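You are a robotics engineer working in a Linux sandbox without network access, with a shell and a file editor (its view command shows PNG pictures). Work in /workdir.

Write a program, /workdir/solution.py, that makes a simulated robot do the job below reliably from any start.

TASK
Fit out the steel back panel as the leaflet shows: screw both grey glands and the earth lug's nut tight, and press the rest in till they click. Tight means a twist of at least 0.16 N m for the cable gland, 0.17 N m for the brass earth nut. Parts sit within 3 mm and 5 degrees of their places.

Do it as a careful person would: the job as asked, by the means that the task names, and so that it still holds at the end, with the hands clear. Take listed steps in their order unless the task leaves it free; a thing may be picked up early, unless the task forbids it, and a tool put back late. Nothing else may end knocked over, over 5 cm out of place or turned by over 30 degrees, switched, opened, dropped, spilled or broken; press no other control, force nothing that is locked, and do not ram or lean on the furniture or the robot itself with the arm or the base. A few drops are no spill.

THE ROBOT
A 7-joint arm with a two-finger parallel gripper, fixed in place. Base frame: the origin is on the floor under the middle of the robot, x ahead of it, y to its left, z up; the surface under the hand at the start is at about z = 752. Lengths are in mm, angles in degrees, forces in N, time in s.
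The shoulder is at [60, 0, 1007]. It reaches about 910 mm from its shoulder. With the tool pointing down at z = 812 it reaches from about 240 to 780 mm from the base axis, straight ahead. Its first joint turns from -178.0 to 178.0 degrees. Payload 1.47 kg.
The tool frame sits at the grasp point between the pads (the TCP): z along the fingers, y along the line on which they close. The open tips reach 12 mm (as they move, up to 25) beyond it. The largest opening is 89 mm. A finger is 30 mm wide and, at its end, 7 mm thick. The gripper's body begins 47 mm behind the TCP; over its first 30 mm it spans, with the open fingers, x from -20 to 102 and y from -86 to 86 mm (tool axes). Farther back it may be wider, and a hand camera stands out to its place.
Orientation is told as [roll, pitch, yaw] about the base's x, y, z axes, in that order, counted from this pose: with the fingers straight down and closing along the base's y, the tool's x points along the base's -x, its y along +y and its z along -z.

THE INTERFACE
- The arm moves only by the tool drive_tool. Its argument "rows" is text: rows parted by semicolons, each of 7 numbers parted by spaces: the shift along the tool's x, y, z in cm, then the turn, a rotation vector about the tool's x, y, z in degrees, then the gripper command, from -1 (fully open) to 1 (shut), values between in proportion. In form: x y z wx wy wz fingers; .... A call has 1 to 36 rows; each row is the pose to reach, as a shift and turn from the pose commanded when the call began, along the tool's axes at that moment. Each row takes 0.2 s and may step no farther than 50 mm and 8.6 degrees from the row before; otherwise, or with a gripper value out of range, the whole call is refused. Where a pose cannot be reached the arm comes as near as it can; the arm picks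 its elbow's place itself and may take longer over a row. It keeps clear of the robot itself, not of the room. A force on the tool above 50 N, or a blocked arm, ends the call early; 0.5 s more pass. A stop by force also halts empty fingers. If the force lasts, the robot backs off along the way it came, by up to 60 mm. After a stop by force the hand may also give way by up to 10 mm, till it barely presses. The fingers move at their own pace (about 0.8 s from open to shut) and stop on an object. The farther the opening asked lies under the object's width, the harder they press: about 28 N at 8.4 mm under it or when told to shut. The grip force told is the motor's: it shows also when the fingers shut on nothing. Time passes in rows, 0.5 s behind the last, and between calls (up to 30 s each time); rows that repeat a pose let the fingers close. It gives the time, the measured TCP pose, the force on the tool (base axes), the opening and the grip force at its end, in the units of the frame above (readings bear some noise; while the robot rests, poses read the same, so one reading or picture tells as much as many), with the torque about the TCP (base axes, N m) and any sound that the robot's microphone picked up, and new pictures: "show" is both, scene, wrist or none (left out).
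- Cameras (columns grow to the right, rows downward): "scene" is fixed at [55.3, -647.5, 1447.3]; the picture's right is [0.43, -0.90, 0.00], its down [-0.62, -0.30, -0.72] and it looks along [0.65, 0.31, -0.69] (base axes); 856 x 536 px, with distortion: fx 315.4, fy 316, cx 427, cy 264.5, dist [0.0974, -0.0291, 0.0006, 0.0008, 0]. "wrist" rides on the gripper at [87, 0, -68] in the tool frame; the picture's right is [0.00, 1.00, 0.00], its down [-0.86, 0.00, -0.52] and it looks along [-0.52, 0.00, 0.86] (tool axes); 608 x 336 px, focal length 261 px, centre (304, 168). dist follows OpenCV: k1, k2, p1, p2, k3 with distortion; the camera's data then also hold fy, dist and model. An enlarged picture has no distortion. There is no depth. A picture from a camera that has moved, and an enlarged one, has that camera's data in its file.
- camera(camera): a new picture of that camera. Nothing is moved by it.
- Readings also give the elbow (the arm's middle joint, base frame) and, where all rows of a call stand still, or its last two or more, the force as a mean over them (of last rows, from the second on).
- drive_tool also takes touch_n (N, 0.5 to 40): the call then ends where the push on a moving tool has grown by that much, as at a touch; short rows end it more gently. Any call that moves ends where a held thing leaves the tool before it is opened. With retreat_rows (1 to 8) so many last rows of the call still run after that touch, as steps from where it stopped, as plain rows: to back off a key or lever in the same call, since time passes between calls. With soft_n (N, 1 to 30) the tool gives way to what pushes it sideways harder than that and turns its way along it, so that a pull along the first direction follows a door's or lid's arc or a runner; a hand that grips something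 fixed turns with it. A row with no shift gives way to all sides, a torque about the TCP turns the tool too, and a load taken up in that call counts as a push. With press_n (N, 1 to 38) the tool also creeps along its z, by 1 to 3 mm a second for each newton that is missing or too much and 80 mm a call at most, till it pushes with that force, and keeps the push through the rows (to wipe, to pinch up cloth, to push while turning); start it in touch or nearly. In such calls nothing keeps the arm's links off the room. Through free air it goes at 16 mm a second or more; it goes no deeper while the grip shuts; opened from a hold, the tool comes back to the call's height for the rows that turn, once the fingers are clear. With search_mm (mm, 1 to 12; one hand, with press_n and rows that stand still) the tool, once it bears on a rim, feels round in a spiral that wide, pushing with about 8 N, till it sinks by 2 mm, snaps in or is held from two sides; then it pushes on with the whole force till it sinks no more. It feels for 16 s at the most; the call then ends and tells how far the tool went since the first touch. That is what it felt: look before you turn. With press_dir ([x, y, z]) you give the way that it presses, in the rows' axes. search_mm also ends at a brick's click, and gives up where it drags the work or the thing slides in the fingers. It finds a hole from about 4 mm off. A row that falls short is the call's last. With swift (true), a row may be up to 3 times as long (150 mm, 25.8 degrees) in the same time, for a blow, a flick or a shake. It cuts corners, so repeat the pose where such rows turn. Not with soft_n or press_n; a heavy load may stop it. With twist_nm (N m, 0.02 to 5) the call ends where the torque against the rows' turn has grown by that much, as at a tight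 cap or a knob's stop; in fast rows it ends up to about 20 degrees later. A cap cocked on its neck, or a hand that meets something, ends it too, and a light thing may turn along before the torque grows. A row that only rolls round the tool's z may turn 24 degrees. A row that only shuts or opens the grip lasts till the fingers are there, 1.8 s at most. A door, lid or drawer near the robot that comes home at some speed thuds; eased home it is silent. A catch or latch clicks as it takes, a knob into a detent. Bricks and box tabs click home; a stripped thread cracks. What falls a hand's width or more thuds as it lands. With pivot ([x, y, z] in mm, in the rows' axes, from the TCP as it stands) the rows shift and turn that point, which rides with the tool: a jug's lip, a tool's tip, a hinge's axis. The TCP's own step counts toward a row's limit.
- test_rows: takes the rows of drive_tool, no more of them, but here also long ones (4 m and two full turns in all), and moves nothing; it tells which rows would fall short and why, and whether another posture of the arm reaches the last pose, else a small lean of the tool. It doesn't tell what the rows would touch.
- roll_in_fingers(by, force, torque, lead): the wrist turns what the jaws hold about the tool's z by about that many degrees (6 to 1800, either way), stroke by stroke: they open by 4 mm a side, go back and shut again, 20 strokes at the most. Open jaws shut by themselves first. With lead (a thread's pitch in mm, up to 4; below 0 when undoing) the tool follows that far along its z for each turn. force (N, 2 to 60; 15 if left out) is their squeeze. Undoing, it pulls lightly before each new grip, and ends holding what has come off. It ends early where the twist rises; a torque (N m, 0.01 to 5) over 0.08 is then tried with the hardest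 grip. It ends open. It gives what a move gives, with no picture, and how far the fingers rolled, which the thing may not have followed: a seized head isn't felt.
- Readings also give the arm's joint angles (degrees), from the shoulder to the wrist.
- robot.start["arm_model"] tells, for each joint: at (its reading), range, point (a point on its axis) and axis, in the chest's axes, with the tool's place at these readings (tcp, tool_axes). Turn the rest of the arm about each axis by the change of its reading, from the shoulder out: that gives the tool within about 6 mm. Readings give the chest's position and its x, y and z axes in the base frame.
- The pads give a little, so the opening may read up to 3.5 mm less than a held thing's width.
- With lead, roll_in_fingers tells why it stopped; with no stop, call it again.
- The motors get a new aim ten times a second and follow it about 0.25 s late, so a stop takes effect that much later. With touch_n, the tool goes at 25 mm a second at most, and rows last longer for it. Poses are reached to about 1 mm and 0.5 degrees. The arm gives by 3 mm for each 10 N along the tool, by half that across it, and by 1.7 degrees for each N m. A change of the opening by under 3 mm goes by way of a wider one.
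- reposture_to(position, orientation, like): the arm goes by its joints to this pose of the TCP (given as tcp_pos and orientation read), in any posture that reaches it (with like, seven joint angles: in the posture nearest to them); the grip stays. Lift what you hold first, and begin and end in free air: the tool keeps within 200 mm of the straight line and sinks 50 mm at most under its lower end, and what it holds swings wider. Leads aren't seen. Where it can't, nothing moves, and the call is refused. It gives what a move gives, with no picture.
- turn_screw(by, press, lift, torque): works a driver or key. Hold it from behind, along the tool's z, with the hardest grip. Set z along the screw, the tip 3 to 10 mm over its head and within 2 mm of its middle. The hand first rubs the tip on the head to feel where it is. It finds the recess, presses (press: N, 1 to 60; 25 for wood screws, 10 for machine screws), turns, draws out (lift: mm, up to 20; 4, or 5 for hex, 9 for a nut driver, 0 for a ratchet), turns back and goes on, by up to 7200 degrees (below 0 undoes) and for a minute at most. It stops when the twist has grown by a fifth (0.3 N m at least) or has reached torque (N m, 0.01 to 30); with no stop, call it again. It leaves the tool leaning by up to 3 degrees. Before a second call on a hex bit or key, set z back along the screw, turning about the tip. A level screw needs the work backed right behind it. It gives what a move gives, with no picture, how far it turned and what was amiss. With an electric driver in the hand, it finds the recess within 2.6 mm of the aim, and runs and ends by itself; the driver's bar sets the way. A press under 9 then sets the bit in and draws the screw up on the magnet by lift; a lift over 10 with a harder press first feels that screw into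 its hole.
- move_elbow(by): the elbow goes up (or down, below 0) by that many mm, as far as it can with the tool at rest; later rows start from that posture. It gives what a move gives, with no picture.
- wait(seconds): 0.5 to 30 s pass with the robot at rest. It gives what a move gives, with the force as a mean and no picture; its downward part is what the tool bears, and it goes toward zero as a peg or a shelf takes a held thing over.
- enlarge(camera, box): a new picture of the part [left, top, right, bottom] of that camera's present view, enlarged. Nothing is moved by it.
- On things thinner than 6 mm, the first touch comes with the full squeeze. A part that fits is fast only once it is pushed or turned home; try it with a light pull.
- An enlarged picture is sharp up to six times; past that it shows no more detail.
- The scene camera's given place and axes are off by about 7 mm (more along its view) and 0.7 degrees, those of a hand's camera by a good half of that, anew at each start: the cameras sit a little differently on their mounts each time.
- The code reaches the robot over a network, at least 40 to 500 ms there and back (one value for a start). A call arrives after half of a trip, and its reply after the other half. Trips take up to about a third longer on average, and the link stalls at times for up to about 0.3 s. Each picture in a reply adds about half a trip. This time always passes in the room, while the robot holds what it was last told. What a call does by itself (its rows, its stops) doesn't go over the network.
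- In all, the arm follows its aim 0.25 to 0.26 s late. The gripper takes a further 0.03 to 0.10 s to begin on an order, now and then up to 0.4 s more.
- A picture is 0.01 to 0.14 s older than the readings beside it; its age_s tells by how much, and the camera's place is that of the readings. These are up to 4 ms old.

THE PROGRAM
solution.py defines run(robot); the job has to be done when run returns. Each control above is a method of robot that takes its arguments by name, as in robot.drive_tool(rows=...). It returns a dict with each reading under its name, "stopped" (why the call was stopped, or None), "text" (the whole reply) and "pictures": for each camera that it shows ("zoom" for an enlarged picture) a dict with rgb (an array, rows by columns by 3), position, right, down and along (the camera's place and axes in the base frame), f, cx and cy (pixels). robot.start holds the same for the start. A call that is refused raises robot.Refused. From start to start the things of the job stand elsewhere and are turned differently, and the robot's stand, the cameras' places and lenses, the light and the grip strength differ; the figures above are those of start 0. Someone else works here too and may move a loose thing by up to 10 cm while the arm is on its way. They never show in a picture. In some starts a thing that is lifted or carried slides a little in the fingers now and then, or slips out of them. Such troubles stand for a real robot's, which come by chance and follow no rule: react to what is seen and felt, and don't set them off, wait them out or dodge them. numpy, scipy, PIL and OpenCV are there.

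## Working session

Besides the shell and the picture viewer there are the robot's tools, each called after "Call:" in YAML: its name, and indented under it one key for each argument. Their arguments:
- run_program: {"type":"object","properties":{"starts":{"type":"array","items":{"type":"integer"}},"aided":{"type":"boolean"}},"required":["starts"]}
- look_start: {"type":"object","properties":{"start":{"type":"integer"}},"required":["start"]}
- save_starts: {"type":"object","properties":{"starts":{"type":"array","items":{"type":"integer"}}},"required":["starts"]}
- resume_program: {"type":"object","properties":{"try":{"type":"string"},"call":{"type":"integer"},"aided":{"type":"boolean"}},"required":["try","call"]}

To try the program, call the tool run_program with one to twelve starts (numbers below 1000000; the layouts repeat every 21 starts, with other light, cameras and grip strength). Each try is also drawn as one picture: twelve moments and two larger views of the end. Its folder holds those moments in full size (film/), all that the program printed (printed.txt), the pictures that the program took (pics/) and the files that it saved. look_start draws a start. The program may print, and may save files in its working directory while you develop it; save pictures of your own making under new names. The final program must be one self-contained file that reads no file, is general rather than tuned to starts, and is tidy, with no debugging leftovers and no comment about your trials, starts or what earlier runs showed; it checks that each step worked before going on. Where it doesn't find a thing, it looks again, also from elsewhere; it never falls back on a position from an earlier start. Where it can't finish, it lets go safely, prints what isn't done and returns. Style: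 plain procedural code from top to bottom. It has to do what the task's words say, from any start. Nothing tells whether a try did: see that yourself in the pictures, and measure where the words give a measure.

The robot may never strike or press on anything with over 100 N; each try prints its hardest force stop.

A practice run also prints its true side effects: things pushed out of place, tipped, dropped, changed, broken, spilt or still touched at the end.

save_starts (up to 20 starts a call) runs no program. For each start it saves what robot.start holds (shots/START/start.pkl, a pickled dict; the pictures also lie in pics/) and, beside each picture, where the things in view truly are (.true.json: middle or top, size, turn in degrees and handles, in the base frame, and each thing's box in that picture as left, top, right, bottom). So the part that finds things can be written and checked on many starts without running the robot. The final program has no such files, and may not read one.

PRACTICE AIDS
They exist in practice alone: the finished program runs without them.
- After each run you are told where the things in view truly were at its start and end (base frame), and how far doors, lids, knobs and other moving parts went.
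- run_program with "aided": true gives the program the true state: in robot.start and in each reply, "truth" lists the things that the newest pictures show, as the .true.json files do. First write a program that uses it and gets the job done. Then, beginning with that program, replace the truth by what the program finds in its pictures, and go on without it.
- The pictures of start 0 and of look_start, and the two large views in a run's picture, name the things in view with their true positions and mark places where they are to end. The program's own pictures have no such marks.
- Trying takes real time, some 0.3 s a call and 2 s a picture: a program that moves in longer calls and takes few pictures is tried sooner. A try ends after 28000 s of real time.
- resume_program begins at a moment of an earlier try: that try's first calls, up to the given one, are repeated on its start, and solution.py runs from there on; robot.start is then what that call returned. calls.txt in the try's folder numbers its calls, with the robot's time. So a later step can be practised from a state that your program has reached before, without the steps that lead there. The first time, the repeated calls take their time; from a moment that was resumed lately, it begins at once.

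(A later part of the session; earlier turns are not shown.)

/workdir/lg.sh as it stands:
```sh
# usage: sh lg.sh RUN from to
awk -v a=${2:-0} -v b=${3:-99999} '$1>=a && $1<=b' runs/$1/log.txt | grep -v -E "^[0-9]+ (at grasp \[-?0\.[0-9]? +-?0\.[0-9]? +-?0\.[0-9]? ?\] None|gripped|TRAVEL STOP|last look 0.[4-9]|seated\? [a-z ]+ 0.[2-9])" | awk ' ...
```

Call:
run_program:
  starts: [2,6,0,5,8,10,11,13]
  aided: true

```text
start 2: the program ran to its end; ended at 708 s after 326 calls; force stops 0; side effects: none; picture: runs/023_start2/film.png
truly, at the start (base frame, mm): earth lug middle [620.0, -283.0, 767.0], turned -90.0 degrees; rubber buffer middle [334.0, 244.0, 750.0], turned 73.0 degrees; rubber buffer middle [413.0, 223.0, 757.0], turned 124.0 degrees; rubber buffer middle [704.0, 246.0, 750.0], turned 80.0 degrees; rubber buffer middle [600.0, 458.0, 750.0], turned 37.0 degrees; stepped grommet middle [352.0, 172.0, 752.0], turned 97.0 degrees; stepped grommet middle [696.0, 16.0, 752.0], turned -110.0 degrees; stepped grommet middle [370.0, 305.0, 752.0], turned 141.0 degrees; cable clip middle [379.0, -450.0, 751.0], turned 96.0 degrees; cable clip middle [360.0, -356.0, 751.0], turned 127.0 degrees; cable clip middle [367.0, -66.0, 751.0], turned 157.0 degrees; vent grille middle [610.0, 335.0, 757.0], turned -90.0 degrees; green signal lamp middle [656.0, -170.0, 754.0], turned -42.0 degrees; red signal lamp middle [703.0, -408.0, 754.0], turned -126.0 degrees; cable gland middle [717.0, -345.0, 758.0], turned 119.0 degrees; cable gland middle [347.0, -193.0, 758.0], turned 65.0 degrees
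truly, at the end (base frame, mm): earth lug middle [526.0, 141.0, 774.0], turned -89.0 degrees; rubber buffer middle [334.0, 244.0, 750.0], turned 73.0 degrees; rubber buffer middle [413.0, 223.0, 757.0], turned 124.0 degrees; rubber buffer middle [704.0, 246.0, 750.0], turned 80.0 degrees; rubber buffer middle [600.0, 458.0, 750.0], turned 37.0 degrees; stepped grommet middle [352.0, 172.0, 752.0], turned 97.0 degrees; stepped grommet middle [696.0, 16.0, 752.0], turned -110.0 degrees; stepped grommet middle [463.0, 115.0, 776.0], turned 149.0 degrees; cable clip middle [379.0, -450.0, 751.0], turned 96.0 degrees; cable clip middle [360.0, -356.0, 751.0], turned 127.0 degrees; cable clip middle [367.0, -66.0, 751.0], turned 157.0 degrees; vent grille middle [577.0, 70.0, 772.0], turned -90.0 degrees; green signal lamp middle [656.0, -170.0, 754.0], turned -42.0 degrees; red signal lamp middle [703.0, -408.0, 754.0], turned -126.0 degrees; cable gland middle [717.0, -345.0, 758.0], turned 119.0 degrees; cable gland middle [347.0, -193.0, 758.0], turned 65.0 degrees
The panel is fitted out.

start 6: the program ran to its end; ended at 776 s after 368 calls; force stops 0; side effects: none; picture: runs/023_start6/film.png
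truly, at the start (base frame, mm): earth lug middle [570.0, -133.0, 767.0], turned -90.0 degrees; rubber buffer middle [503.0, 560.0, 751.0], turned 166.0 degrees; rubber buffer middle [385.0, 567.0, 750.0], turned 70.0 degrees; rubber buffer middle [297.0, 377.0, 750.0], turned 63.0 degrees; rubber buffer middle [610.0, 404.0, 751.0], turned 98.0 degrees; stepped grommet middle [287.0, 172.0, 752.0], turned -157.0 degrees; stepped grommet middle [329.0, 102.0, 752.0], turned 29.0 degrees; stepped grommet middle [617.0, 250.0, 752.0], turned -93.0 degrees; cable clip middle [297.0, -249.0, 751.0], turned 157.0 degrees; cable clip middle [639.0, -90.0, 751.0], turned -37.0 degrees; cable clip middle [680.0, -199.0, 751.0], turned -14.0 degrees; vent grille middle [738.0, 523.0, 748.0], turned 173.0 degrees; green signal lamp middle [554.0, -264.0, 754.0], turned 52.0 degrees; red signal lamp middle [629.0, 107.0, 754.0], turned 160.0 degrees; cable gland middle [733.0, -133.0, 758.0], turned 0.0 degrees; cable gland middle [330.0, -18.0, 758.0], turned -73.0 degrees
truly, at the end (base frame, mm): earth lug middle [476.0, 291.0, 774.0], turned -89.0 degrees; rubber buffer middle [503.0, 560.0, 751.0], turned 166.0 degrees; rubber buffer middle [385.0, 567.0, 750.0], turned 70.0 degrees; rubber buffer middle [297.0, 377.0, 750.0], turned 63.0 degrees; rubber buffer middle [610.0, 404.0, 751.0], turned 98.0 degrees; stepped grommet middle [413.0, 265.0, 776.0], turned -162.0 degrees; stepped grommet middle [329.0, 102.0, 752.0], turned 29.0 degrees; stepped grommet middle [617.0, 250.0, 752.0], turned -93.0 degrees; cable clip middle [297.0, -249.0, 751.0], turned 157.0 degrees; cable clip middle [639.0, -90.0, 751.0], turned -37.0 degrees; cable clip middle [680.0,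 -199.0, 751.0], turned -14.0 degrees; vent grille middle [527.0, 220.0, 772.0], turned -90.0 degrees; green signal lamp middle [554.0, -264.0, 754.0], turned 52.0 degrees; red signal lamp middle [629.0, 107.0, 754.0], turned 160.0 degrees; cable gland middle [733.0, -133.0, 758.0], turned 0.0 degrees; cable gland middle [330.0, -18.0, 758.0], turned -73.0 degrees
The panel is fitted out.

start 0: the program ran to its end; ended at 706 s after 244 calls; force stops 0; side effects: none; picture: runs/023_start0/film.png
truly, at the start (base frame, mm): earth lug middle [570.0, -83.0, 767.0], turned -90.0 degrees; rubber buffer middle [574.0, 610.0, 750.0], turned -172.0 degrees; rubber buffer middle [295.0, 516.0, 750.0], turned -77.0 degrees; rubber buffer middle [656.0, 485.0, 750.0], turned 167.0 degrees; rubber buffer middle [298.0, 567.0, 750.0], turned 2.0 degrees; stepped grommet middle [614.0, 308.0, 755.0], turned -106.0 degrees; stepped grommet middle [456.0, 647.0, 752.0], turned 127.0 degrees; stepped grommet middle [472.0, 421.0, 764.0], turned -169.0 degrees; cable clip middle [315.0, 159.0, 751.0], turned 51.0 degrees; cable clip middle [316.0, -185.0, 751.0], turned 45.0 degrees; cable clip middle [613.0, -109.0, 751.0], turned -1.0 degrees; vent grille middle [298.0, 337.0, 748.0], turned -64.0 degrees; green signal lamp middle [301.0, -16.0, 754.0], turned -25.0 degrees; red signal lamp middle [611.0, 97.0, 754.0], turned -141.0 degrees; cable gland middle [617.0, -156.0, 758.0], turned -99.0 degrees; cable gland middle [769.0, -112.0, 758.0], turned -24.0 degrees
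truly, at the end (base frame, mm): earth lug middle [474.0, 341.0, 774.0], turned -90.0 degrees; rubber buffer middle [574.0, 610.0, 750.0], turned -172.0 degrees; rubber buffer middle [295.0, 516.0, 750.0], turned -77.0 degrees; rubber buffer middle [656.0, 485.0, 750.0], turned 167.0 degrees; rubber buffer middle [298.0, 567.0, 750.0], turned 2.0 degrees; stepped grommet middle [614.0, 308.0, 755.0], turned -106.0 degrees; stepped grommet middle [456.0, 647.0, 752.0], turned 127.0 degrees; stepped grommet middle [472.0, 421.0, 764.0], turned -169.0 degrees; cable clip middle [315.0, 159.0, 751.0], turned 51.0 degrees; cable clip middle [316.0, -185.0, 751.0], turned 45.0 degrees; cable clip middle [613.0, -109.0, 751.0], turned -1.0 degrees; vent grille middle [298.0, 337.0, 748.0], turned -64.0 degrees; green signal lamp middle [301.0, -16.0, 754.0], turned -25.0 degrees; red signal lamp middle [611.0, 97.0, 754.0], turned -141.0 degrees; cable gland middle [617.0, -156.0, 758.0], turned -99.0 degrees; cable gland middle [413.0, 88.0, 780.0], turned -121.0 degrees
The panel is fitted out.

start 5: the program ran to its end; ended at 1066 s after 388 calls; force stops 0; side effects: none; picture: runs/023_start5/film.png
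truly, at the start (base frame, mm): earth lug middle [344.0, -462.0, 767.0], turned -135.0 degrees; rubber buffer middle [518.0, 27.0, 750.0], turned 136.0 degrees; rubber buffer middle [748.0, 218.0, 750.0], turned -63.0 degrees; rubber buffer middle [388.0, -59.0, 750.0], turned 26.0 degrees; rubber buffer middle [804.0, 63.0, 750.0], turned 58.0 degrees; stepped grommet middle [543.0, 129.0, 752.0], turned 52.0 degrees; stepped grommet middle [597.0, 172.0, 752.0], turned -112.0 degrees; stepped grommet middle [697.0, 196.0, 752.0], turned 158.0 degrees; cable clip middle [205.0, -231.0, 751.0], turned -3.0 degrees; cable clip middle [187.0, -522.0, 751.0], turned -98.0 degrees; cable clip middle [391.0, -522.0, 751.0], turned -124.0 degrees; vent grille middle [774.0, -18.0, 757.0], turned -135.0 degrees; green signal lamp middle [209.0, -600.0, 754.0], turned 35.0 degrees; red signal lamp middle [359.0, -566.0, 754.0], turned -54.0 degrees; cable gland middle [576.0, -316.0, 758.0], turned -134.0 degrees; cable gland middle [33.0, -389.0, 758.0], turned 26.0 degrees
truly, at the end (base frame, mm): earth lug middle [576.0, -95.0, 774.0], turned -135.0 degrees; rubber buffer middle [518.0, 27.0, 750.0], turned 136.0 degrees; rubber buffer middle [388.0, -59.0, 750.0], turned 26.0 degrees; rubber buffer middle [804.0, 63.0, 750.0], turned 58.0 degrees; stepped grommet middle [543.0, 129.0, 752.0], turned 52.0 degrees; stepped grommet middle [597.0, 172.0, 752.0], turned -112.0 degrees; stepped grommet middle [697.0, 196.0, 752.0], turned 158.0 degrees; cable clip middle [205.0, -231.0, 751.0], turned -3.0 degrees; cable clip middle [187.0, -522.0, 751.0], turned -98.0 degrees; cable clip middle [391.0, -522.0, 751.0], turned -124.0 degrees; vent grille middle [774.0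, -18.0, 757.0], turned -135.0 degrees; green signal lamp middle [209.0, -600.0, 754.0], turned 35.0 degrees; red signal lamp middle [359.0, -566.0, 754.0], turned -54.0 degrees; cable gland middle [576.0, -316.0, 758.0], turned -134.0 degrees; cable gland middle [354.0, -230.0, 780.0], turned 74.0 degrees; brass earth nut middle [587.0, -85.0, 781.0], turned -115.0 degrees
The panel is fitted out.

start 8: the program ran to its end; ended at 2073 s after 1111 calls; force stops 0; side effects: none; picture: runs/023_start8/film.png
truly, at the start (base frame, mm): earth lug middle [344.0, -533.0, 767.0], turned -135.0 degrees; rubber buffer middle [465.0, -39.0, 750.0], turned 23.0 degrees; rubber buffer middle [626.0, 74.0, 751.0], turned -111.0 degrees; rubber buffer middle [517.0, 36.0, 750.0], turned 176.0 degrees; rubber buffer middle [725.0, 75.0, 750.0], turned -58.0 degrees; stepped grommet middle [552.0, 79.0, 752.0], turned 124.0 degrees; stepped grommet middle [875.0, 20.0, 752.0], turned -96.0 degrees; stepped grommet middle [786.0, -62.0, 757.0], turned -171.0 degrees; cable clip middle [274.0, -245.0, 751.0], turned -11.0 degrees; cable clip middle [57.0, -506.0, 751.0], turned 43.0 degrees; cable clip middle [139.0, -358.0, 751.0], turned 130.0 degrees; vent grille middle [723.0, -230.0, 751.0], turned -147.0 degrees; green signal lamp middle [294.0, -392.0, 759.0], turned -59.0 degrees; red signal lamp middle [327.0, -181.0, 754.0], turned -180.0 degrees; cable gland middle [275.0, -517.0, 766.0], turned 143.0 degrees; cable gland middle [438.0, -648.0, 758.0], turned -73.0 degrees
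truly, at the end (base frame, mm): earth lug middle [577.0, -166.0, 774.0], turned -135.0 degrees; rubber buffer middle [300.0, -325.0, 773.0], turned -33.0 degrees; rubber buffer middle [417.0, -443.0, 773.0], turned -104.0 degrees; rubber buffer middle [537.0, -88.0, 773.0], turned 155.0 degrees; rubber buffer middle [655.0, -205.0, 773.0], turned -133.0 degrees; stepped grommet middle [515.0, -140.0, 776.0], turned 117.0 degrees; stepped grommet middle [444.0, -211.0, 776.0], turned -161.0 degrees; stepped grommet middle [479.0, -175.0, 776.0], turned -171.0 degrees; cable clip middle [385.0, -357.0, 774.0], turned -135.0 degrees; cable clip middle [424.0, -318.0, 774.0], turned -135.0 degrees; cable clip middle [463.0, -279.0, 774.0], turned -135.0 degrees; vent grille middle [564.0, -252.0, 772.0], turned -135.0 degrees; green signal lamp middle [493.0, -337.0, 775.0], turned 25.0 degrees; red signal lamp middle [454.0, -376.0, 775.0], turned 168.0 degrees; cable gland middle [400.0, -255.0, 780.0], turned -165.0 degrees; cable gland middle [354.0, -300.0, 780.0], turned 136.0 degrees
The panel is fitted out.

start 10: the program ran to its end; ended at 2642 s after 1115 calls; force stops 0; side effects: none; picture: runs/023_start10/film.png
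truly, at the start (base frame, mm): earth lug middle [520.0, 17.0, 767.0], turned -90.0 degrees; rubber buffer middle [255.0, 486.0, 750.0], turned 54.0 degrees; rubber buffer middle [449.0, 738.0, 750.0], turned -169.0 degrees; rubber buffer middle [449.0, 524.0, 757.0], turned 180.0 degrees; rubber buffer middle [260.0, 291.0, 750.0], turned 108.0 degrees; stepped grommet middle [250.0, 613.0, 752.0], turned 27.0 degrees; stepped grommet middle [577.0, 420.0, 752.0], turned 85.0 degrees; stepped grommet middle [255.0, 775.0, 752.0], turned -67.0 degrees; cable clip middle [239.0, 95.0, 751.0], turned 10.0 degrees; cable clip middle [581.0, 85.0, 751.0], turned 172.0 degrees; cable clip middle [404.0, -112.0, 751.0], turned -12.0 degrees; vent grille middle [509.0, 636.0, 757.0], turned -90.0 degrees; green signal lamp middle [673.0, 90.0, 754.0], turned 25.0 degrees; red signal lamp middle [260.0, 157.0, 754.0], turned 34.0 degrees; cable gland middle [262.0, 20.0, 753.0], turned 88.0 degrees; cable gland middle [565.0, 205.0, 758.0], turned 66.0 degrees
truly, at the end (base frame, mm): earth lug middle [425.0, 441.0, 774.0], turned -90.0 degrees; rubber buffer middle [342.0, 132.0, 773.0], turned 21.0 degrees; rubber buffer middle [508.0, 468.0, 773.0], turned 128.0 degrees; rubber buffer middle [342.0, 468.0, 773.0], turned 121.0 degrees; rubber buffer middle [508.0, 132.0, 773.0], turned 61.0 degrees; stepped grommet middle [363.0, 365.0, 776.0], turned 11.0 degrees; stepped grommet middle [363.0, 315.0, 776.0], turned 47.0 degrees; stepped grommet middle [363.0, 415.0, 776.0], turned -38.0 degrees; cable clip middle [425.0, 170.0, 774.0], turned 90.0 degrees; cable clip middle [425.0, 225.0, 774.0], turned -90.0 degrees; cable clip middle [425.0, 280.0, 774.0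], turned 90.0 degrees; vent grille middle [477.0, 370.0, 772.0], turned -90.0 degrees; green signal lamp middle [487.0, 260.0, 775.0], turned 52.0 degrees; red signal lamp middle [487.0, 205.0, 775.0], turned -12.0 degrees; cable gland middle [363.0, 188.0, 780.0], turned 122.0 degrees; cable gland middle [363.0, 252.0, 780.0], turned -60.0 degrees
The panel is fitted out.

start 11: the program ran to its end; ended at 1743 s after 873 calls; force stops 0; side effects: none; picture: runs/023_start11/film.png
truly, at the start (base frame, mm): earth lug middle [312.0, -572.0, 767.0], turned -135.0 degrees; rubber buffer middle [815.0, 24.0, 750.0], turned -9.0 degrees; rubber buffer middle [513.0, 39.0, 750.0], turned -136.0 degrees; rubber buffer middle [309.0, -199.0, 750.0], turned 75.0 degrees; rubber buffer middle [539.0, -13.0, 751.0], turned 99.0 degrees; stepped grommet middle [720.0, 47.0, 752.0], turned -64.0 degrees; stepped grommet middle [607.0, 103.0, 752.0], turned 98.0 degrees; stepped grommet middle [810.0, -223.0, 752.0], turned 16.0 degrees; cable clip middle [93.0, -407.0, 751.0], turned 33.0 degrees; cable clip middle [349.0, -673.0, 751.0], turned 26.0 degrees; cable clip middle [278.0, -238.0, 751.0], turned 142.0 degrees; vent grille middle [882.0, -106.0, 748.0], turned 40.0 degrees; green signal lamp middle [199.0, -348.0, 754.0], turned 94.0 degrees; red signal lamp middle [69.0, -553.0, 754.0], turned -51.0 degrees; cable gland middle [217.0, -268.0, 758.0], turned -93.0 degrees; cable gland middle [52.0, -612.0, 758.0], turned 123.0 degrees
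truly, at the end (base frame, mm): earth lug middle [541.0, -202.0, 774.0], turned -135.0 degrees; rubber buffer middle [382.0, -478.0, 773.0], turned -52.0 degrees; rubber buffer middle [265.0, -361.0, 773.0], turned -161.0 degrees; rubber buffer middle [619.0, -240.0, 773.0], turned 62.0 degrees; rubber buffer middle [502.0, -123.0, 773.0], turned 135.0 degrees; stepped grommet middle [479.0, -175.0, 776.0], turned -61.0 degrees; stepped grommet middle [444.0, -211.0, 776.0], turned 94.0 degrees; stepped grommet middle [409.0, -246.0, 776.0], turned -6.0 degrees; cable clip middle [428.0, -315.0, 774.0], turned -135.0 degrees; cable clip middle [350.0, -392.0, 774.0], turned -135.0 degrees; cable clip middle [389.0, -353.0, 774.0], turned 45.0 degrees; vent grille middle [528.0, -288.0, 772.0], turned 45.0 degrees; green signal lamp middle [458.0, -373.0, 775.0], turned 124.0 degrees; red signal lamp middle [419.0, -411.0, 775.0], turned -10.0 degrees; cable gland middle [364.0, -291.0, 780.0], turned -104.0 degrees; cable gland middle [319.0, -336.0, 780.0], turned -165.0 degrees
The panel is fitted out.

start 13: the program ran to its end; ended at 1980 s after 1114 calls; force stops 0; side effects: none; picture: runs/023_start13/film.png
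truly, at the start (base frame, mm): earth lug middle [570.0, -330.0, 767.0], turned -89.0 degrees; rubber buffer middle [319.0, 288.0, 750.0], turned 12.0 degrees; rubber buffer middle [559.0, 289.0, 753.0], turned 157.0 degrees; rubber buffer middle [326.0, 342.0, 750.0], turned -49.0 degrees; rubber buffer middle [327.0, 179.0, 750.0], turned -28.0 degrees; stepped grommet middle [322.0, -73.0, 752.0], turned 81.0 degrees; stepped grommet middle [584.0, 393.0, 752.0], turned 106.0 degrees; stepped grommet middle [391.0, 378.0, 752.0], turned -68.0 degrees; cable clip middle [642.0, -105.0, 751.0], turned 163.0 degrees; cable clip middle [295.0, -449.0, 751.0], turned -24.0 degrees; cable clip middle [655.0, -357.0, 751.0], turned -85.0 degrees; vent grille middle [307.0, 86.0, 751.0], turned -160.0 degrees; green signal lamp middle [447.0, -512.0, 754.0], turned 150.0 degrees; red signal lamp middle [605.0, -504.0, 754.0], turned 107.0 degrees; cable gland middle [617.0, -408.0, 758.0], turned 76.0 degrees; cable gland middle [646.0, -258.0, 758.0], turned 74.0 degrees
truly, at the end (base frame, mm): earth lug middle [475.0, 91.0, 774.0], turned -90.0 degrees; rubber buffer middle [392.0, -218.0, 773.0], turned -18.0 degrees; rubber buffer middle [558.0, -218.0, 773.0], turned 166.0 degrees; rubber buffer middle [558.0, 118.0, 773.0], turned -54.0 degrees; rubber buffer middle [392.0, 118.0, 773.0], turned -24.0 degrees; stepped grommet middle [413.0, -35.0, 776.0], turned 85.0 degrees; stepped grommet middle [413.0, 65.0, 776.0], turned 135.0 degrees; stepped grommet middle [413.0, 15.0, 776.0], turned -89.0 degrees; cable clip middle [475.0, -125.0, 774.0], turned -90.0 degrees; cable clip middle [475.0, -70.0, 774.0], turned -90.0 degrees; cable clip middle [475.0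, -180.0, 774.0], turned 90.0 degrees; vent grille middle [527.0, 20.0, 772.0], turned -90.0 degrees; green signal lamp middle [537.0, -90.0, 775.0], turned -166.0 degrees; red signal lamp middle [537.0, -145.0, 775.0], turned 154.0 degrees; cable gland middle [413.0, -162.0, 780.0], turned 59.0 degrees; cable gland middle [413.0, -98.0, 780.0], turned 120.0 degrees
The panel is fitted out.
```

```bash
cd /workdir; cat > an.sh <<'E'
# anomalies of runs: sh an.sh RUN...
for r in "$@"; do echo "== $r"; grep -E "NOT DONE|LOST|NO WAY|REFUSED|PUT HERE|grasp [a-z ]* None|dragged|TRAVEL|no views|eased|recentre|swung|LUG|press (22|34|14 6)|^[0-9]+ (heard|SURVEY|put)" runs/$r/log.txt | sed -e "s/SURVEY.*/SURVEY/" -e "s/ put .*/ put/" -e "s/REFUSED.*/REFUSED/" -e "s/ others.*//" -e "s/the tool went since the first touch: /went/" -e 's/  */ /g' | cut -c1-110 | tr '\n' '|'; echo; done
E
for s in 2 6 0 5; do echo "== $s"; grep -E "LUG|TWIST|swung|roll|recentre|DONE|lowered|searched|grasp (gland|nut)" runs/023_start$s/log.txt | sed -e "s/stopped: the twist at the wrist rose to the torque asked for/TORQUE/" -e "s/np.float64//g" -e 's/  */ /g' | cut -c1-150; done; sh an.sh 023_start8 023_start10 023_start11 023_start13
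```

```text
== 2
148 DONE grommet ['snap']
200 DONE grille ['snap']
257 DONE lug []
265 LUG -0.1 [0.62 0.64] [(-0.011325492806690818)] others [(0.63, 0), (0.34, -2), (0.22, 6), (0.2, 12)]
282 TWISTED 8
293 LUG 8.3 [0.59 0.62] [(7.988674507193309)] others [(0.6, 8), (0.21, 16), (0.19, 1), (0.16, 23)]
313 swung [-0.5, 0.3, 0.3] 12.1
324 LUG 0.1 [0.61 0.65] [(-0.011325492806690818)] others [(0.63, 0), (0.51, 1), (0.23, -6), (0.19, 12)]
340 TWISTED -7
356 --- grasp nut direct True lean 0 tool 0 x 0 open 35 rest 0
385 lowered [ 0.6 -1.1 13.7] 14.3 [0.1, 0.4, 0.7]
389 searched [0.7 1.2 4.5]
389 recentre [ 0.3 1.1 -1.5]
454 roll [-155.7 -1.3 71.4] ['fingers rolled: 1090.0', 'strokes: 7']
522 roll [-155.7 -0.5 69.4] ['fingers rolled: 1080.0', 'strokes: 7']
578 roll [-156. -1. 69.3] ['fingers rolled: 364.0', 'strokes: 7', 'TORQUE']
586 roll [-156.4 -0.9 69.3] ['fingers rolled: 80.0', 'strokes: 2']
590 DONE nut []
597 LUG -6.2 [0.46 0.31] [(-7.011325492806691)] others [(0.38, -6), (0.14, 5), (0.12, -15), (0.02, 7)]
618 roll [-156. -1.7 68.8] ['fingers rolled: -150.0', 'strokes: 2']
629 LUG -6.3 [0.44 0.47] [(-7.011325492806691)] others [(0.45, -6), (0.19, -15), (0.16, 4), (0.07, 6)]
646 swung [-1.3, 0.2, -0.2] 11.8
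686 roll [-155.6 -0.5 68.7] ['fingers rolled: 114.0', 'strokes: 4', 'TORQUE']
695 roll [-156.2 -0.6 68.6] ['fingers rolled: 80.0', 'strokes: 2']
706 LUG 0.8 [0.38 0.25] [(0.9886745071933092)] others [(0.31, 1), (0.12, 9), (0.08, -5), (0.06, 14)]
== 6
164 DONE grommet ['snap']
278 DONE grille ['snap']
361 DONE lug []
368 LUG 0.0 [0.62 0.53] [(0.03558827881624893)] others [(0.58, 0), (0.31, -3), (0.26, 6), (0.2, 12)]
387 TWISTED -14
398 LUG -13.5 [0.62 0.69] [(-12.964411721183751)] others [(0.66, -14), (0.29, -17), (0.24, -9), (0.18, -1)]
417 swung [-0.3, -0.2, 1.2] 12.3
427 LUG 0.2 [0.62 0.55] [(0.03558827881624893)] others [(0.58, 0), (0.35, 2), (0.27, -5), (0.21, 10)]
445 TWISTED 6
461 --- grasp nut direct True lean 0 tool 0 x 0 open 35 rest 0
493 lowered [-0.1 0.7 5.9] 14.3 [-0.8, 1.6, 1.1]
556 roll [-1.553e+02 -1.000e-01 7.150e+01] ['fingers rolled: 1090.0', 'strokes: 7']
625 roll [-154.9 -1.1 68.5] ['fingers rolled: 1080.0', 'strokes: 7']
644 roll [-155.1 -0.9 68.4] ['fingers rolled: 11.0', 'strokes: 2', 'TORQUE']
656 roll [-155.2 -0.9 68.4] ['fingers rolled: 1.0', 'strokes: 2', 'TORQUE']
659 DONE nut []
667 LUG 6.2 [0.46 0.5 ] [(6.035588278816249)] others [(0.48, 6), (0.33, 8), (0.1, 0), (0.08, 17)]
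690 roll [-155.7 -0.8 68.5] ['fingers rolled: -150.0', 'strokes: 2']
702 LUG 6.4 [0.48 0.46] [(6.035588278816249)] others [(0.47, 6), (0.31, 9), (0.13, -4), (0.08, 17)]
720 swung [-1.0, -0.2, 0.4] 12.2
751 roll [-155.2 -0.7 68.7] ['fingers rolled: 140.0', 'strokes: 3', 'TORQUE']
762 roll [-155.5 -0.8 68.7] ['fingers rolled: 1.0', 'strokes: 2', 'TORQUE']
774 LUG 1.4 [0.38 0.24] [(1.035588278816249)] others [(0.31, 1), (0.15, 9), (0.1, -8), (0.05, 15)]
== 0
176 --- grasp gland direct False lean 0 tool 0 x 0 open 40 rest 0
243 --- grasp gland direct True lean 0 tool 0 x 6 open 42 rest 0
282 lowered [-0.2 -0.3 4.6] 7.8 [-0.2, -1.0, -0.2]
282 recentre [-6.2 -0.3 0.2]
350 roll [112.3 -61.8 65.5] ['fingers rolled: 1040.0', 'strokes: 7']
372 roll [111.9 -61.6 65.2] ['fingers rolled: 30.0', 'strokes: 2', 'TORQUE']
383 roll [111.5 -61.3 65. ] ['fingers rolled: 1.0', 'strokes: 2', 'TORQUE']
387 DONE gland []
458 DONE lug []
468 LUG -0.1 [0.59 0.53] [(0.04453620325301699)] others [(0.56, 0), (0.35, -2), (0.24, 7), (0.19, 12)]
485 --- grasp nut direct True lean 0 tool 0 x 6 open 35 rest 0
528 lowered [ 0.1 -0.3 5.6] 14.3 [0.3, 0.0, -0.6]
528 recentre [-4.1 -4.5 -0.6]
595 roll [-154.6 0.3 72.7] ['fingers rolled: 1090.0', 'strokes: 7']
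672 roll [-154. 0.2 70.5] ['fingers rolled: 1041.0', 'strokes: 8', 'TORQUE']
687 roll [-1.539e+02 1.000e-01 7.080e+01] ['fingers rolled: 80.0', 'strokes: 2']
691 DONE nut []
702 LUG -0.2 [0.53 0.3 ] [(0.04453620325301699)] others [(0.42, 0), (0.14, -6), (0.06, 6), (0.02, -14)]
== 5
124 --- grasp gland direct True lean 0 tool 0 x -0 open 42 rest 0
165 lowered [ 0.1 -0.4 6.1] 7.8 [0.1, 0.1, 0.3]
214 roll [111.4 -61.8 67.4] ['fingers rolled: 700.0', 'strokes: 6']
264 roll [111.4 -62. 70.1] ['fingers rolled: -530.0', 'strokes: 5']
273 roll [111.6 -62.7 74.9] ['fingers rolled: -150.0', 'strokes: 2', 'stopped: it has come off its thread and is still held']
276 NOT DONE gland []
304 --- grasp gland direct True lean 0 tool 0 x -0 open 42 rest 0
346 lowered [ 0.5 -0.1 4.9] 7.8 [-1.3, -0.9, -0.9]
409 roll [111.6 -61.7 68. ] ['fingers rolled: 1040.0', 'strokes: 7']
409 recentre [0.5 0. 2. ]
437 roll [112. -61.9 66. ] ['fingers rolled: 31.0', 'strokes: 2', 'TORQUE']
449 roll [111.9 -61.8 66. ] ['fingers rolled: 0.0', 'strokes: 2', 'TORQUE']
452 DONE gland []
690 DONE lug []
700 LUG 0.2 [0.59 0.65] [(-0.006148631834889784)] others [(0.62, 0), (0.35, -2), (0.24, 6), (0.18, 12)]
715 --- grasp nut direct True lean 0 tool 0 x 0 open 35 rest 0
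756 lowered [-0.1 -0.2 8.5] 14.3 [1.5, -0.9, -0.3]
796 roll [-1.553e+02 1.000e-01 7.540e+01] ['fingers rolled: 700.0', 'strokes: 5']
831 roll [-155.5 -0.3 82.4] ['fingers rolled: -530.0', 'strokes: 4', 'stopped: it has come off its thread and is still held']
839 roll [-155. 0.5 88.3] ['fingers rolled: -190.0', 'strokes: 2', 'stopped: it has come off its thread and is still held']
843 NOT DONE nut []
856 --- grasp nut direct True lean 0 tool 0 x 0 open 35 rest 0
890 lowered [0.3 0.1 6.3] 14.3 [0.1, -0.6, -0.3]
950 roll [-155.1 0.6 71.8] ['fingers rolled: 1090.0', 'strokes: 7']
1018 roll [-155.3 0.4 68. ] ['fingers rolled: 1080.0', 'strokes: 7']
1038 roll [-155.2 0.6 68.5] ['fingers rolled: 2.0', 'strokes: 2', 'TORQUE']
1050 roll [-155.2 0.7 68.5] ['fingers rolled: 1.0', 'strokes: 2', 'TORQUE']
1054 DONE nut []
1063 LUG 0.3 [0.4 0.48] [(-0.006148631834889784)] others [(0.44, 0), (0.21, -8), (0.15, 3), (0.09, -13)]
== 023_start8
59 REFUSED|100 SURVEY|165 put|579 put|755 put|870 press 22 0 [-11.0, 2.9, 22.5] ['heard: snap']|1037 put|1350 put|1521 put|1614 LUG -0.5 [0.6 0.63] [np.float64(-0.09896214834179773)]|1675 recentre [ 1.2 -1.2 -3.8]|1738 recentre [ 0.2 -1.5 1.9]|1849 LUG 0.2 [0.49 0.3 ] [np.float64(-0.09896214834179773)]|1960 press 22 0 [-11.4, 3.5, 22.6] ['heard: snap']|2073 heard ['snap'] cpu 231|
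== 023_start10
124 SURVEY|198 put|244 REFUSED|258 put|354 recentre [-0.9 -2.3 4.7]|384 recentre [-1.3 -0.4 -2.1]|406 NOT DONE gland []|517 SURVEY|593 put|888 SURVEY|1247 put|1384 put|1661 put|1862 put|2034 LUG 0.0 [0.59 0.49] [np.float64(0.042075552754340606)]|2100 recentre [-7.5 -6.9 1. ]|2278 LUG 0.3 [0.5 0.31] [np.float64(0.042075552754340606)]|2415 put|2492 press 22 0 [-8.6, -8.9, 23.1] ['heard: snap']|2642 heard ['snap'] cpu 293|
== 023_start11
61 REFUSED|96 SURVEY|474 put|613 REFUSED|645 SURVEY|812 put|1035 put|1237 LUG 0.2 [0.63 0.57] [np.float64(-0.05433842647073561)]|1458 LUG 0.1 [0.46 0.43] [np.float64(-0.05433842647073561)]|1543 put|1743 heard ['snap'] cpu 249|
== 023_start13
84 SURVEY|427 put|528 press 22 0 [-9.8, -0.1, 22.2] ['heard: snap']|700 put|859 put|1001 put|1133 LUG -0.0 [0.52 0.56] [np.float64(0.08296855774312917)]|1169 TRAVEL STOP [97. -5. 99.] the held thing left the tool; the commanded pose is now the measured one|1169 LOST 0.1 [97. -5. 99.] the held thing left the tool; the commanded pose is now the measured one|1208 SURVEY|1278 SURVEY|1315 REFUSED|1329 put|1556 LUG 0.1 [0.39 0.38] [np.float64(0.08296855774312917)]|1765 LOST 0.1 [-229. -147. 71.] None|1804 SURVEY|1887 SURVEY|1980 heard ['snap'] cpu 291|
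```

```bash
cd /workdir && sh lg.sh 023_start10 120 800 200; echo; sh lg.sh 023_start10 2030 2280 200; echo; sh lg.sh 023_start13 1130 1560 260;  sh lg.sh 023_start13 1740 1980 260
```

```text
124 SURVEY black:1.46/56@-334,84 blue:1.10/30@-312,-176 blue:1.10/30@-120,150 blue:1.10/30@-474,-170 white:1.07/29@282,-164 black:0.99/24@8,-166 black:0.97/26@-438,24 green:0.96/24@210,248 white:0.94/
151 inspect white 1.07 -> gland 0.52 [ 280.7 -163.3 13.3] t93 3 e[-0.2 -0.8 -0.2] t93
151 --- grasp gland direct False lean 120 tool 30 x 4 open 40 rest 92
191 hold 0.55 [-1.1 -0.7 0.8] 2.2 e[ 0.8 -0.1 -0.8] t95
198 put [505. -29. 16.] [-0.2 -0.2 -0.8] [0.2, 0.0, 0.1] False
215 inspect white 0.52 -> gland 0.63 [500.5 -12.4 13.4] t93 3 e[ 0.5 0.3 -0.1] t93
215 --- grasp gland direct False lean 60 tool 30 x -4 open 40 rest 0
228 last look 0.38 [-0.2 -0.3 0.1]
244 REFUSED [-20. 22. 0. 116. -18. 68. -24.] [ -4. 35. 0. 113. -53. 78. 150.]
252 hold 0.63 [-0. -0.6 0.8] -3.0 e[ 0.6 -0.9 0. ] t3
258 put [520. 28. 0.] [ 0.1 -0.4 1.6] [-0.4, -0.3, -0.6] True
281 inspect white 0.63 -> gland 0.70 [520.5 28.5 18.5] t0 3 e[ 0.4 -0.8 -0. ] t0
281 --- grasp gland direct True lean 0 tool 0 x -0 open 42 rest 0
315 hold 0.58 [-0.9 0.2 0. ] 0.4 e[-0.1 -0.3 -0.8] t0
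323 lowered [0.7 0.3 6.2] 7.8 [-2.1, 0.4, -0.6]
354 roll [114.3 -62.9 73.5] ['fingers rolled: 360.0', 'strokes: 3', 'stopped: the grip shut on nothing']
354 recentre [-0.9 -2.3 4.7]
384 roll [112.4 -63.3 66. ] ['fingers rolled: 180.0', 'strokes: 2', 'stopped: the grip shut on nothing']
384 recentre [-1.3 -0.4 -2.1]
391 roll [112.5 -62.5 67.8] ['fingers rolled: 0.0', 'strokes: 0', 'stopped: the jaws are shut, and hold nothing']
394 roll [112.5 -62.5 67.8] ['fingers rolled: 0.0', 'strokes: 0', 'stopped: the jaws are shut, and hold nothing']
396 roll [112.5 -62.5 67.8] ['fingers rolled: 0.0', 'strokes: 0', 'stopped: the jaws are shut, and hold nothing']
399 roll [112.5 -62.5 67.8] ['fingers rolled: 0.0', 'strokes: 0', 'stopped: the jaws are shut, and hold nothing']
401 roll [112.5 -62.5 67.8] ['fingers rolled: 0.0', 'strokes: 0', 'stopped: the jaws are shut, and hold nothing']
406 NOT DONE gland []
439 inspect white 0.70 -> gland -0.03 [ 97.5 -49.5 48.1] t179 5 e[ -5.4 -14.7 4.6] t93
517 SURVEY black:1.46/56@-338,84 blue:1.10/30@-120,150 blue:1.10/30@-312,-176 blue:1.10/30@-474,-170 black:0.99/24@8,-166 black:0.98/26@-438,24 green:0.96/24@210,248 white:0.94/27@94,140 brass:0.91/24
540 inspect white 1.85 -> gland 0.34 [ 83.5 -43.9 43.4] t92 3 e[ 0.3 -0.8 -0.1] t93
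540 --- grasp gland direct False lean 60 tool 30 x -4 open 40 rest 0
586 hold 0.65 [-0.4 -0.1 1.1] -2.3 e[-0. -0.8 -0.2] t2
593 put [470. 48. 0.] [0.6 0.3 2. ] [-0.6, 0.2, 0.1] True
615 inspect white 0.34 -> gland 0.75 [470.1 48.9 18.4] t0 3 e[-0.1 -0.4 -0.1] t0
615 --- grasp gland direct True lean 0 tool 0 x -0 open 42 rest 0
652 hold 0.58 [-1.4 0.3 -0.2] 0.2 e[ 0.1 -0.1 -1. ] t0
660 lowered [0.2 0.7 4.4] 7.8 [1.0, 3.3, -2.3]
723 roll [111.3 -62.2 65.5] ['fingers rolled: 1080.0', 'strokes: 7']
746 roll [111.9 -62.4 65.1] ['fingers rolled: 41.0', 'strokes: 2', 'TORQUE']
758 roll [111.4 -62.1 65.1] ['fingers rolled: 0.0', 'strokes: 2', 'TORQUE']
762 DONE gland []

2034 LUG 0.0 [0.59 0.49] [np.float64(0.042075552754340606)] others [(0.54, 0), (0.28, -3), (0.24, 6), (0.19, 12)]
2055 inspect brass 0.91 -> nut 0.56 [ 416.2 -108.7 9.4] t1 3 no truth
2055 --- grasp nut direct True lean 0 tool 0 x 10 open 35 rest 0
2066 last look 0.36 [-0.1 0. 0. ]
2087 hold 0.54 [0. 0.3 0.3] -0.6 no truth
2100 lowered [-0.6 -0.1 6.2] 14.3 [-1.7, -2.4, 0.3]
2100 recentre [-7.5 -6.9 1. ]
2169 roll [-154.9 -0.7 71.9] ['fingers rolled: 1080.0', 'strokes: 7']
2246 roll [-155.7 -0.4 67.7] ['fingers rolled: 1047.0', 'strokes: 8', 'TORQUE']
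2263 roll [-156. -0.2 67.7] ['fingers rolled: 1.0', 'strokes: 2', 'TORQUE']
2268 DONE nut []
2278 LUG 0.3 [0.5 0.31] [np.float64(0.042075552754340606)] others [(0.4, 0), (0.11, -10), (0.1, 11), (0.02, 12)]

1133 LUG -0.0 [0.52 0.56] [np.float64(0.08296855774312917)] others [(0.54, 0), (0.53, 0), (0.19, 7), (0.15, -9)]
1146 inspect brass 0.91 -> nut 0.52 [ 314.7 -137.5 9.3] t2 3 no truth
1146 --- grasp nut direct True lean 0 tool 0 x 10 open 35 rest 0
1169 LOST 0.1 [97. -5. 99.] the held thing left the tool; the commanded pose is now the measured one
1208 SURVEY black:1.31/40@-328,86 black:0.93/23@-390,-148 black:0.91/24@-336,-156 black:0.91/24@-228,-148 brass:0.90/23@218,-70 black:0.22/20@318,36 black:0.21/20@260,36 sleeve:0.50/40@285,95 brass:1.68/40@-178,-124 brass:0.26/40@22,-62 brass:0.23/40@-88,-60 b
1238 inspect brass 1.68 -> nut -0.08 [-186.1 -116.3 30.1] t29 5 no truth
1278 SURVEY black:1.31/40@-324,86 black:0.93/24@-390,-148 black:0.91/23@-336,-156 black:0.90/23@-228,-148 brass:0.90/23@218,-70 black:0.22/20@318,36 black:0.22/20@260,36 sleeve:0.50/40@285,95 brass:0.23/40@348,-222 brass:0.30/40@-178,-124 brass:0.25/40@22,-62 
1294 inspect brass 0.90 -> nut 0.56 [220.4 -69.9 20.3] t53 3 no truth
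1294 --- grasp nut direct False lean 45 tool 8 x -5 open 35 rest 0
1315 REFUSED [ -33. 5. -2. 141. -12. 30. -120.] [-64. 25. 0. 142. -6. -32. 2.]
1324 hold 0.51 [-1.9 -0.2 0.1] -8.5 no truth
1329 put [ 450. -152. 0.] [-0.3 0. -0.3] [0.1, -0.3, 1.8] False
1349 inspect brass 0.56 -> nut 0.58 [ 451.6 -151. 9.2] t1 3 no truth
1349 --- grasp nut direct True lean 0 tool 0 x 0 open 35 rest 0
1365 at grasp [ 0.1 0.4 -0.1] None
1375 hold 0.55 [-0.2 -0. 0.7] 0.1 no truth
1385 lowered [-0.3 -0. 6.6] 14.3 [-0.6, 0.6, 1.1]
1445 roll [-155.4 -0.5 71.7] ['fingers rolled: 1060.0', 'strokes: 7']
1514 roll [-154.9 -0.7 67.9] ['fingers rolled: 1070.0', 'strokes: 7']
1534 roll [-155.3 0. 68.1] ['fingers rolled: 22.0', 'strokes: 2', 'TORQUE']
1545 roll [-155.2 0.5 68.1] ['fingers rolled: 1.0', 'strokes: 2', 'TORQUE']
1548 DONE nut []
1556 LUG 0.1 [0.39 0.38] [np.float64(0.08296855774312917)] others [(0.38, 0), (0.15, -9), (0.12, 3), (0.06, 13)]
1746 inspect black 0.90 -> buffer 0.57 [-229. -148. 10.6] t3 3 e[0.4 0. 0.2] t0
1746 --- grasp buffer direct True lean 0 tool 0 x 0 open 37 rest 0
1761 at grasp [ 0.1 0.5 -0. ] None
1765 LOST 0.1 [-229. -147. 71.] None
1804 SURVEY black:1.32/40@-328,86 black:0.90/24@-228,-148 black:0.22/20@318,36 black:0.22/20@260,36 sleeve:0.50/40@285,95 black:0.25/40@-358,-136 black:1.69/40@-178,-124 black:0.26/40@-40,-60 black:0.26/40@22,-60 black:0.23/40@-88,-58 black:0.22/40@112,-38 bla
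1837 inspect black 1.69 -> grille -0.08 [-190. -133.7 18.7] t20 5 no truth
1887 SURVEY black:1.32/40@-330,86 black:0.91/24@-228,-148 black:0.22/20@318,36 black:0.21/20@260,36 sleeve:0.50/40@285,95 black:0.25/40@-358,-136 black:0.30/40@-178,-124 black:0.25/40@22,-62 black:0.24/40@-88,-58 black:0.27/40@-40,-58 black:0.22/40@112,-38 bla
1920 inspect black 1.32 -> grille 0.04 [-336.3 81.7 20.9] t17 5 no truth
1947 inspect black 0.91 -> buffer 0.62 [-229.2 -147.9 10.6] t3 3 e[0.4 0.2 0.2] t0
1947 --- grasp buffer direct True lean 0 tool 0 x 2 open 37 rest 0
1962 at grasp [ 0.1 -0.2 0.3] None
1969 hold 0.51 [-1.1 -0.2 0.3] -0.5 e[-0.8 -0.1 -1.5] t2
1975 press 14 3 [0.9, -0.1, 0.7] ['went[-0.8, 0.1, -6.1]', 'heard: snap', sank
1975 depth [-0.4 0.1 -0.9]
1979 DONE buffer ['snap']
1980 heard ['snap'] cpu 291
```

```bash
cd /workdir && for r in runs/019_* runs/021_* runs/022_* runs/023_*; do awk -v r=${r#runs/} '/lowered.* 7.8 /{s=r" "$0; n=0; f=1; next} f&&/searched|eased/{s=s" | "$0} f&&/ roll /{match($0,/rolled: [0-9.]*/); s=s" | "substr($0,RSTART+8,RLENGTH-10); if($0~/nothing/) s=s"X"} f&&/DONE/{print s; f=0}' $r/log.txt; done | sed -e 's/  */ /g' -e 's/ 7.8 / /' -e 's/lowered//' | cut -c1-170
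```

```text
019_start12 404  [-0.2 0.2 3.6] [-0.3, 0.7, -0.2] | 1070 | 1 | 1
019_start12 556  [-0.2 0. 4.3] [-0.2, -1.0, -0.6] | 1060 | 2 | 0
019_start14 294  [ 0.3 -1.5 4.5] [0.9, 0.2, 0.3] | 1031 | 1
019_start14 421  [ 0.3 -0.5 5.9] [1.1, -2.1, 0.1] | 1070 | 110 | 1
019_start16 234  [-0.3 0.6 5.6] [-0.6, 0.0, -0.2] | 1070 | 63 | 0
019_start16 385  [-0.2 0.3 5.8] [-2.4, 1.1, 0.0] | 1060 | 173 | 1
019_start18 286  [-0.3 0.4 5.2] [0.9, 0.8, -1.3] | 1050 | 11 | 1
019_start18 491  [0. 0.5 5.4] [0.5, 1.0, -0.7] | 1040 | 31 | 1
019_start19 167  [-0. -0.5 4.4] [0.3, 0.3, 0.8] | 1070 | 2 | 1
019_start19 323  [ 0.4 -0.2 4.4] [0.8, -0.9, 0.7] | 1060 | 11 | 0
019_start3 245  [ 0.1 -0.5 5.2] [3.1, -0.7, -0.1] | 1030 | 41 | 1
019_start3 426  [0.2 0.6 4.8] [-0.7, 0.3, 0.4] | 1041 | 0
019_start4 195  [-0.4 -1.2 7.8] [-0.2, -0.1, 0.2] | 216 searched [0.2 0.8 4.3] | 1060 | 11 | 1
019_start4 411  [-0.2 -0.6 6.9] [-0.8, 0.3, 0.7] | 418 searched [-0.4 0.8 4.2] | 1050 | 11 | 1
019_start9 171  [ 0.2 -0. 4.5] [0.0, 0.6, -0.3] | 1050 | 21 | 1
019_start9 309  [1.2 0.3 7. ] [-0.6, 0.5, -0.3] | 316 searched [0.5 0.3 3.8] | 1047 | 1
021_start18 570  [0.1 0.2 4.6] [-0.6, 0.0, 0.0] | 1050 | 21 | 1
022_start0 250  [-0.3 -0.2 4.7] [0.9, -0.8, 0.5] | 1040 | 31 | 1
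022_start0 497  [-0. -0.2 4.5] [0.5, -2.2, 0.7] | 1030 | 31 | 1
022_start1 176  [-0.1 0.1 4.5] [-0.5, 0.3, -0.2] | 1070 | 0
022_start1 376  [0.2 0.5 4.1] [1.8, 0.7, 0.0] | 1070 | 2 | 1
022_start14 304  [ 0.3 -0.9 5.8] [0.2, -0.3, 0.1] | 1080 | 134 | 0
022_start14 453  [1.2 1. 7.9] [0.1, 0.3, -0.3] | 463 searched [-0.4 -1.9 4.3] | 1070 | 1 | 0
022_start2 190  [-0.6 0.8 5.1] [-2.0, 2.2, 0.5] | 1070 | 2 | 1
022_start2 353  [0.4 1. 4.4] [-0.6, 3.0, 1.2] | 1060 | 11 | 1
022_start5 168  [0.6 0.1 4.4] [-0.3, 0.0, -0.1] | 1040 | 21 | 1
022_start5 525  [0.1 0. 4.7] [-0.4, 0.2, -0.4] | 1030 | 41 | 0
022_start6 250  [-0.2 0.1 5.8] [0.1, -0.1, 0.7] | 1050 | 134 | 0
022_start6 509  [-0.2 0.5 4.4] [0.9, -0.5, -0.7] | 1040 | 31 | 1
022_start7 259  [0.6 0.4 6.6] [0.6, -0.3, 0.9] | 278 eased [2.0, 3.3, 4.3] [] | 278 searched [0.2 0.1 4.5] | 1050 | 21 | 1
022_start7 482  [0.5 0.3 5.6] [-0.1, -0.1, 0.7] | 1040 | 63 | 0
022_start9 186  [ 0.5 -0.1 4.2] [-0.7, 1.0, -1.1] | 1050 | 21 | 1
022_start9 345  [-0.2 -0.1 4.5] [-0.1, -0.2, -0.6] | 1080 | 1 | 1
023_start0 282  [-0.2 -0.3 4.6] [-0.2, -1.0, -0.2] | 1040 | 30 | 1
023_start10 323  [0.7 0.3 6.2] [-2.1, 0.4, -0.6] | 360X | 180X | 0X | 0X | 0X | 0X | 0X
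023_start10 660  [0.2 0.7 4.4] [1.0, 3.3, -2.3] | 1080 | 41 | 0
023_start10 966  [-0.2 -0.3 4.5] [-0.9, -0.6, -0.3] | 1070 | 1 | 1
023_start11 166  [-0.5 0.6 4.5] [-1.0, 0.5, -0.5] | 1060 | 11 | 1
023_start11 321  [-0. -0.2 4.6] [-0.4, -0.3, -0.3] | 1050 | 26 | 0
023_start13 142  [ 0.1 -0.1 4.6] [0.3, 0.1, -0.1] | 1031 | 0
023_start13 278  [0.2 0.1 4.5] [0.9, -0.6, 0.0] | 1070 | 2 | 1
023_start5 165  [ 0.1 -0.4 6.1] [0.1, 0.1, 0.3] | 700 | | 
023_start5 346  [ 0.5 -0.1 4.9] [-1.3, -0.9, -0.9] | 1040 | 31 | 0
023_start8 216  [-0.4 -0.4 4.5] [-1.3, -1.7, -0.7] | 1060 | 11 | 0
023_start8 421  [-0.3 -0.2 5.5] [-0.7, -0.7, -0.8] | 1050 | 11 | 1
```

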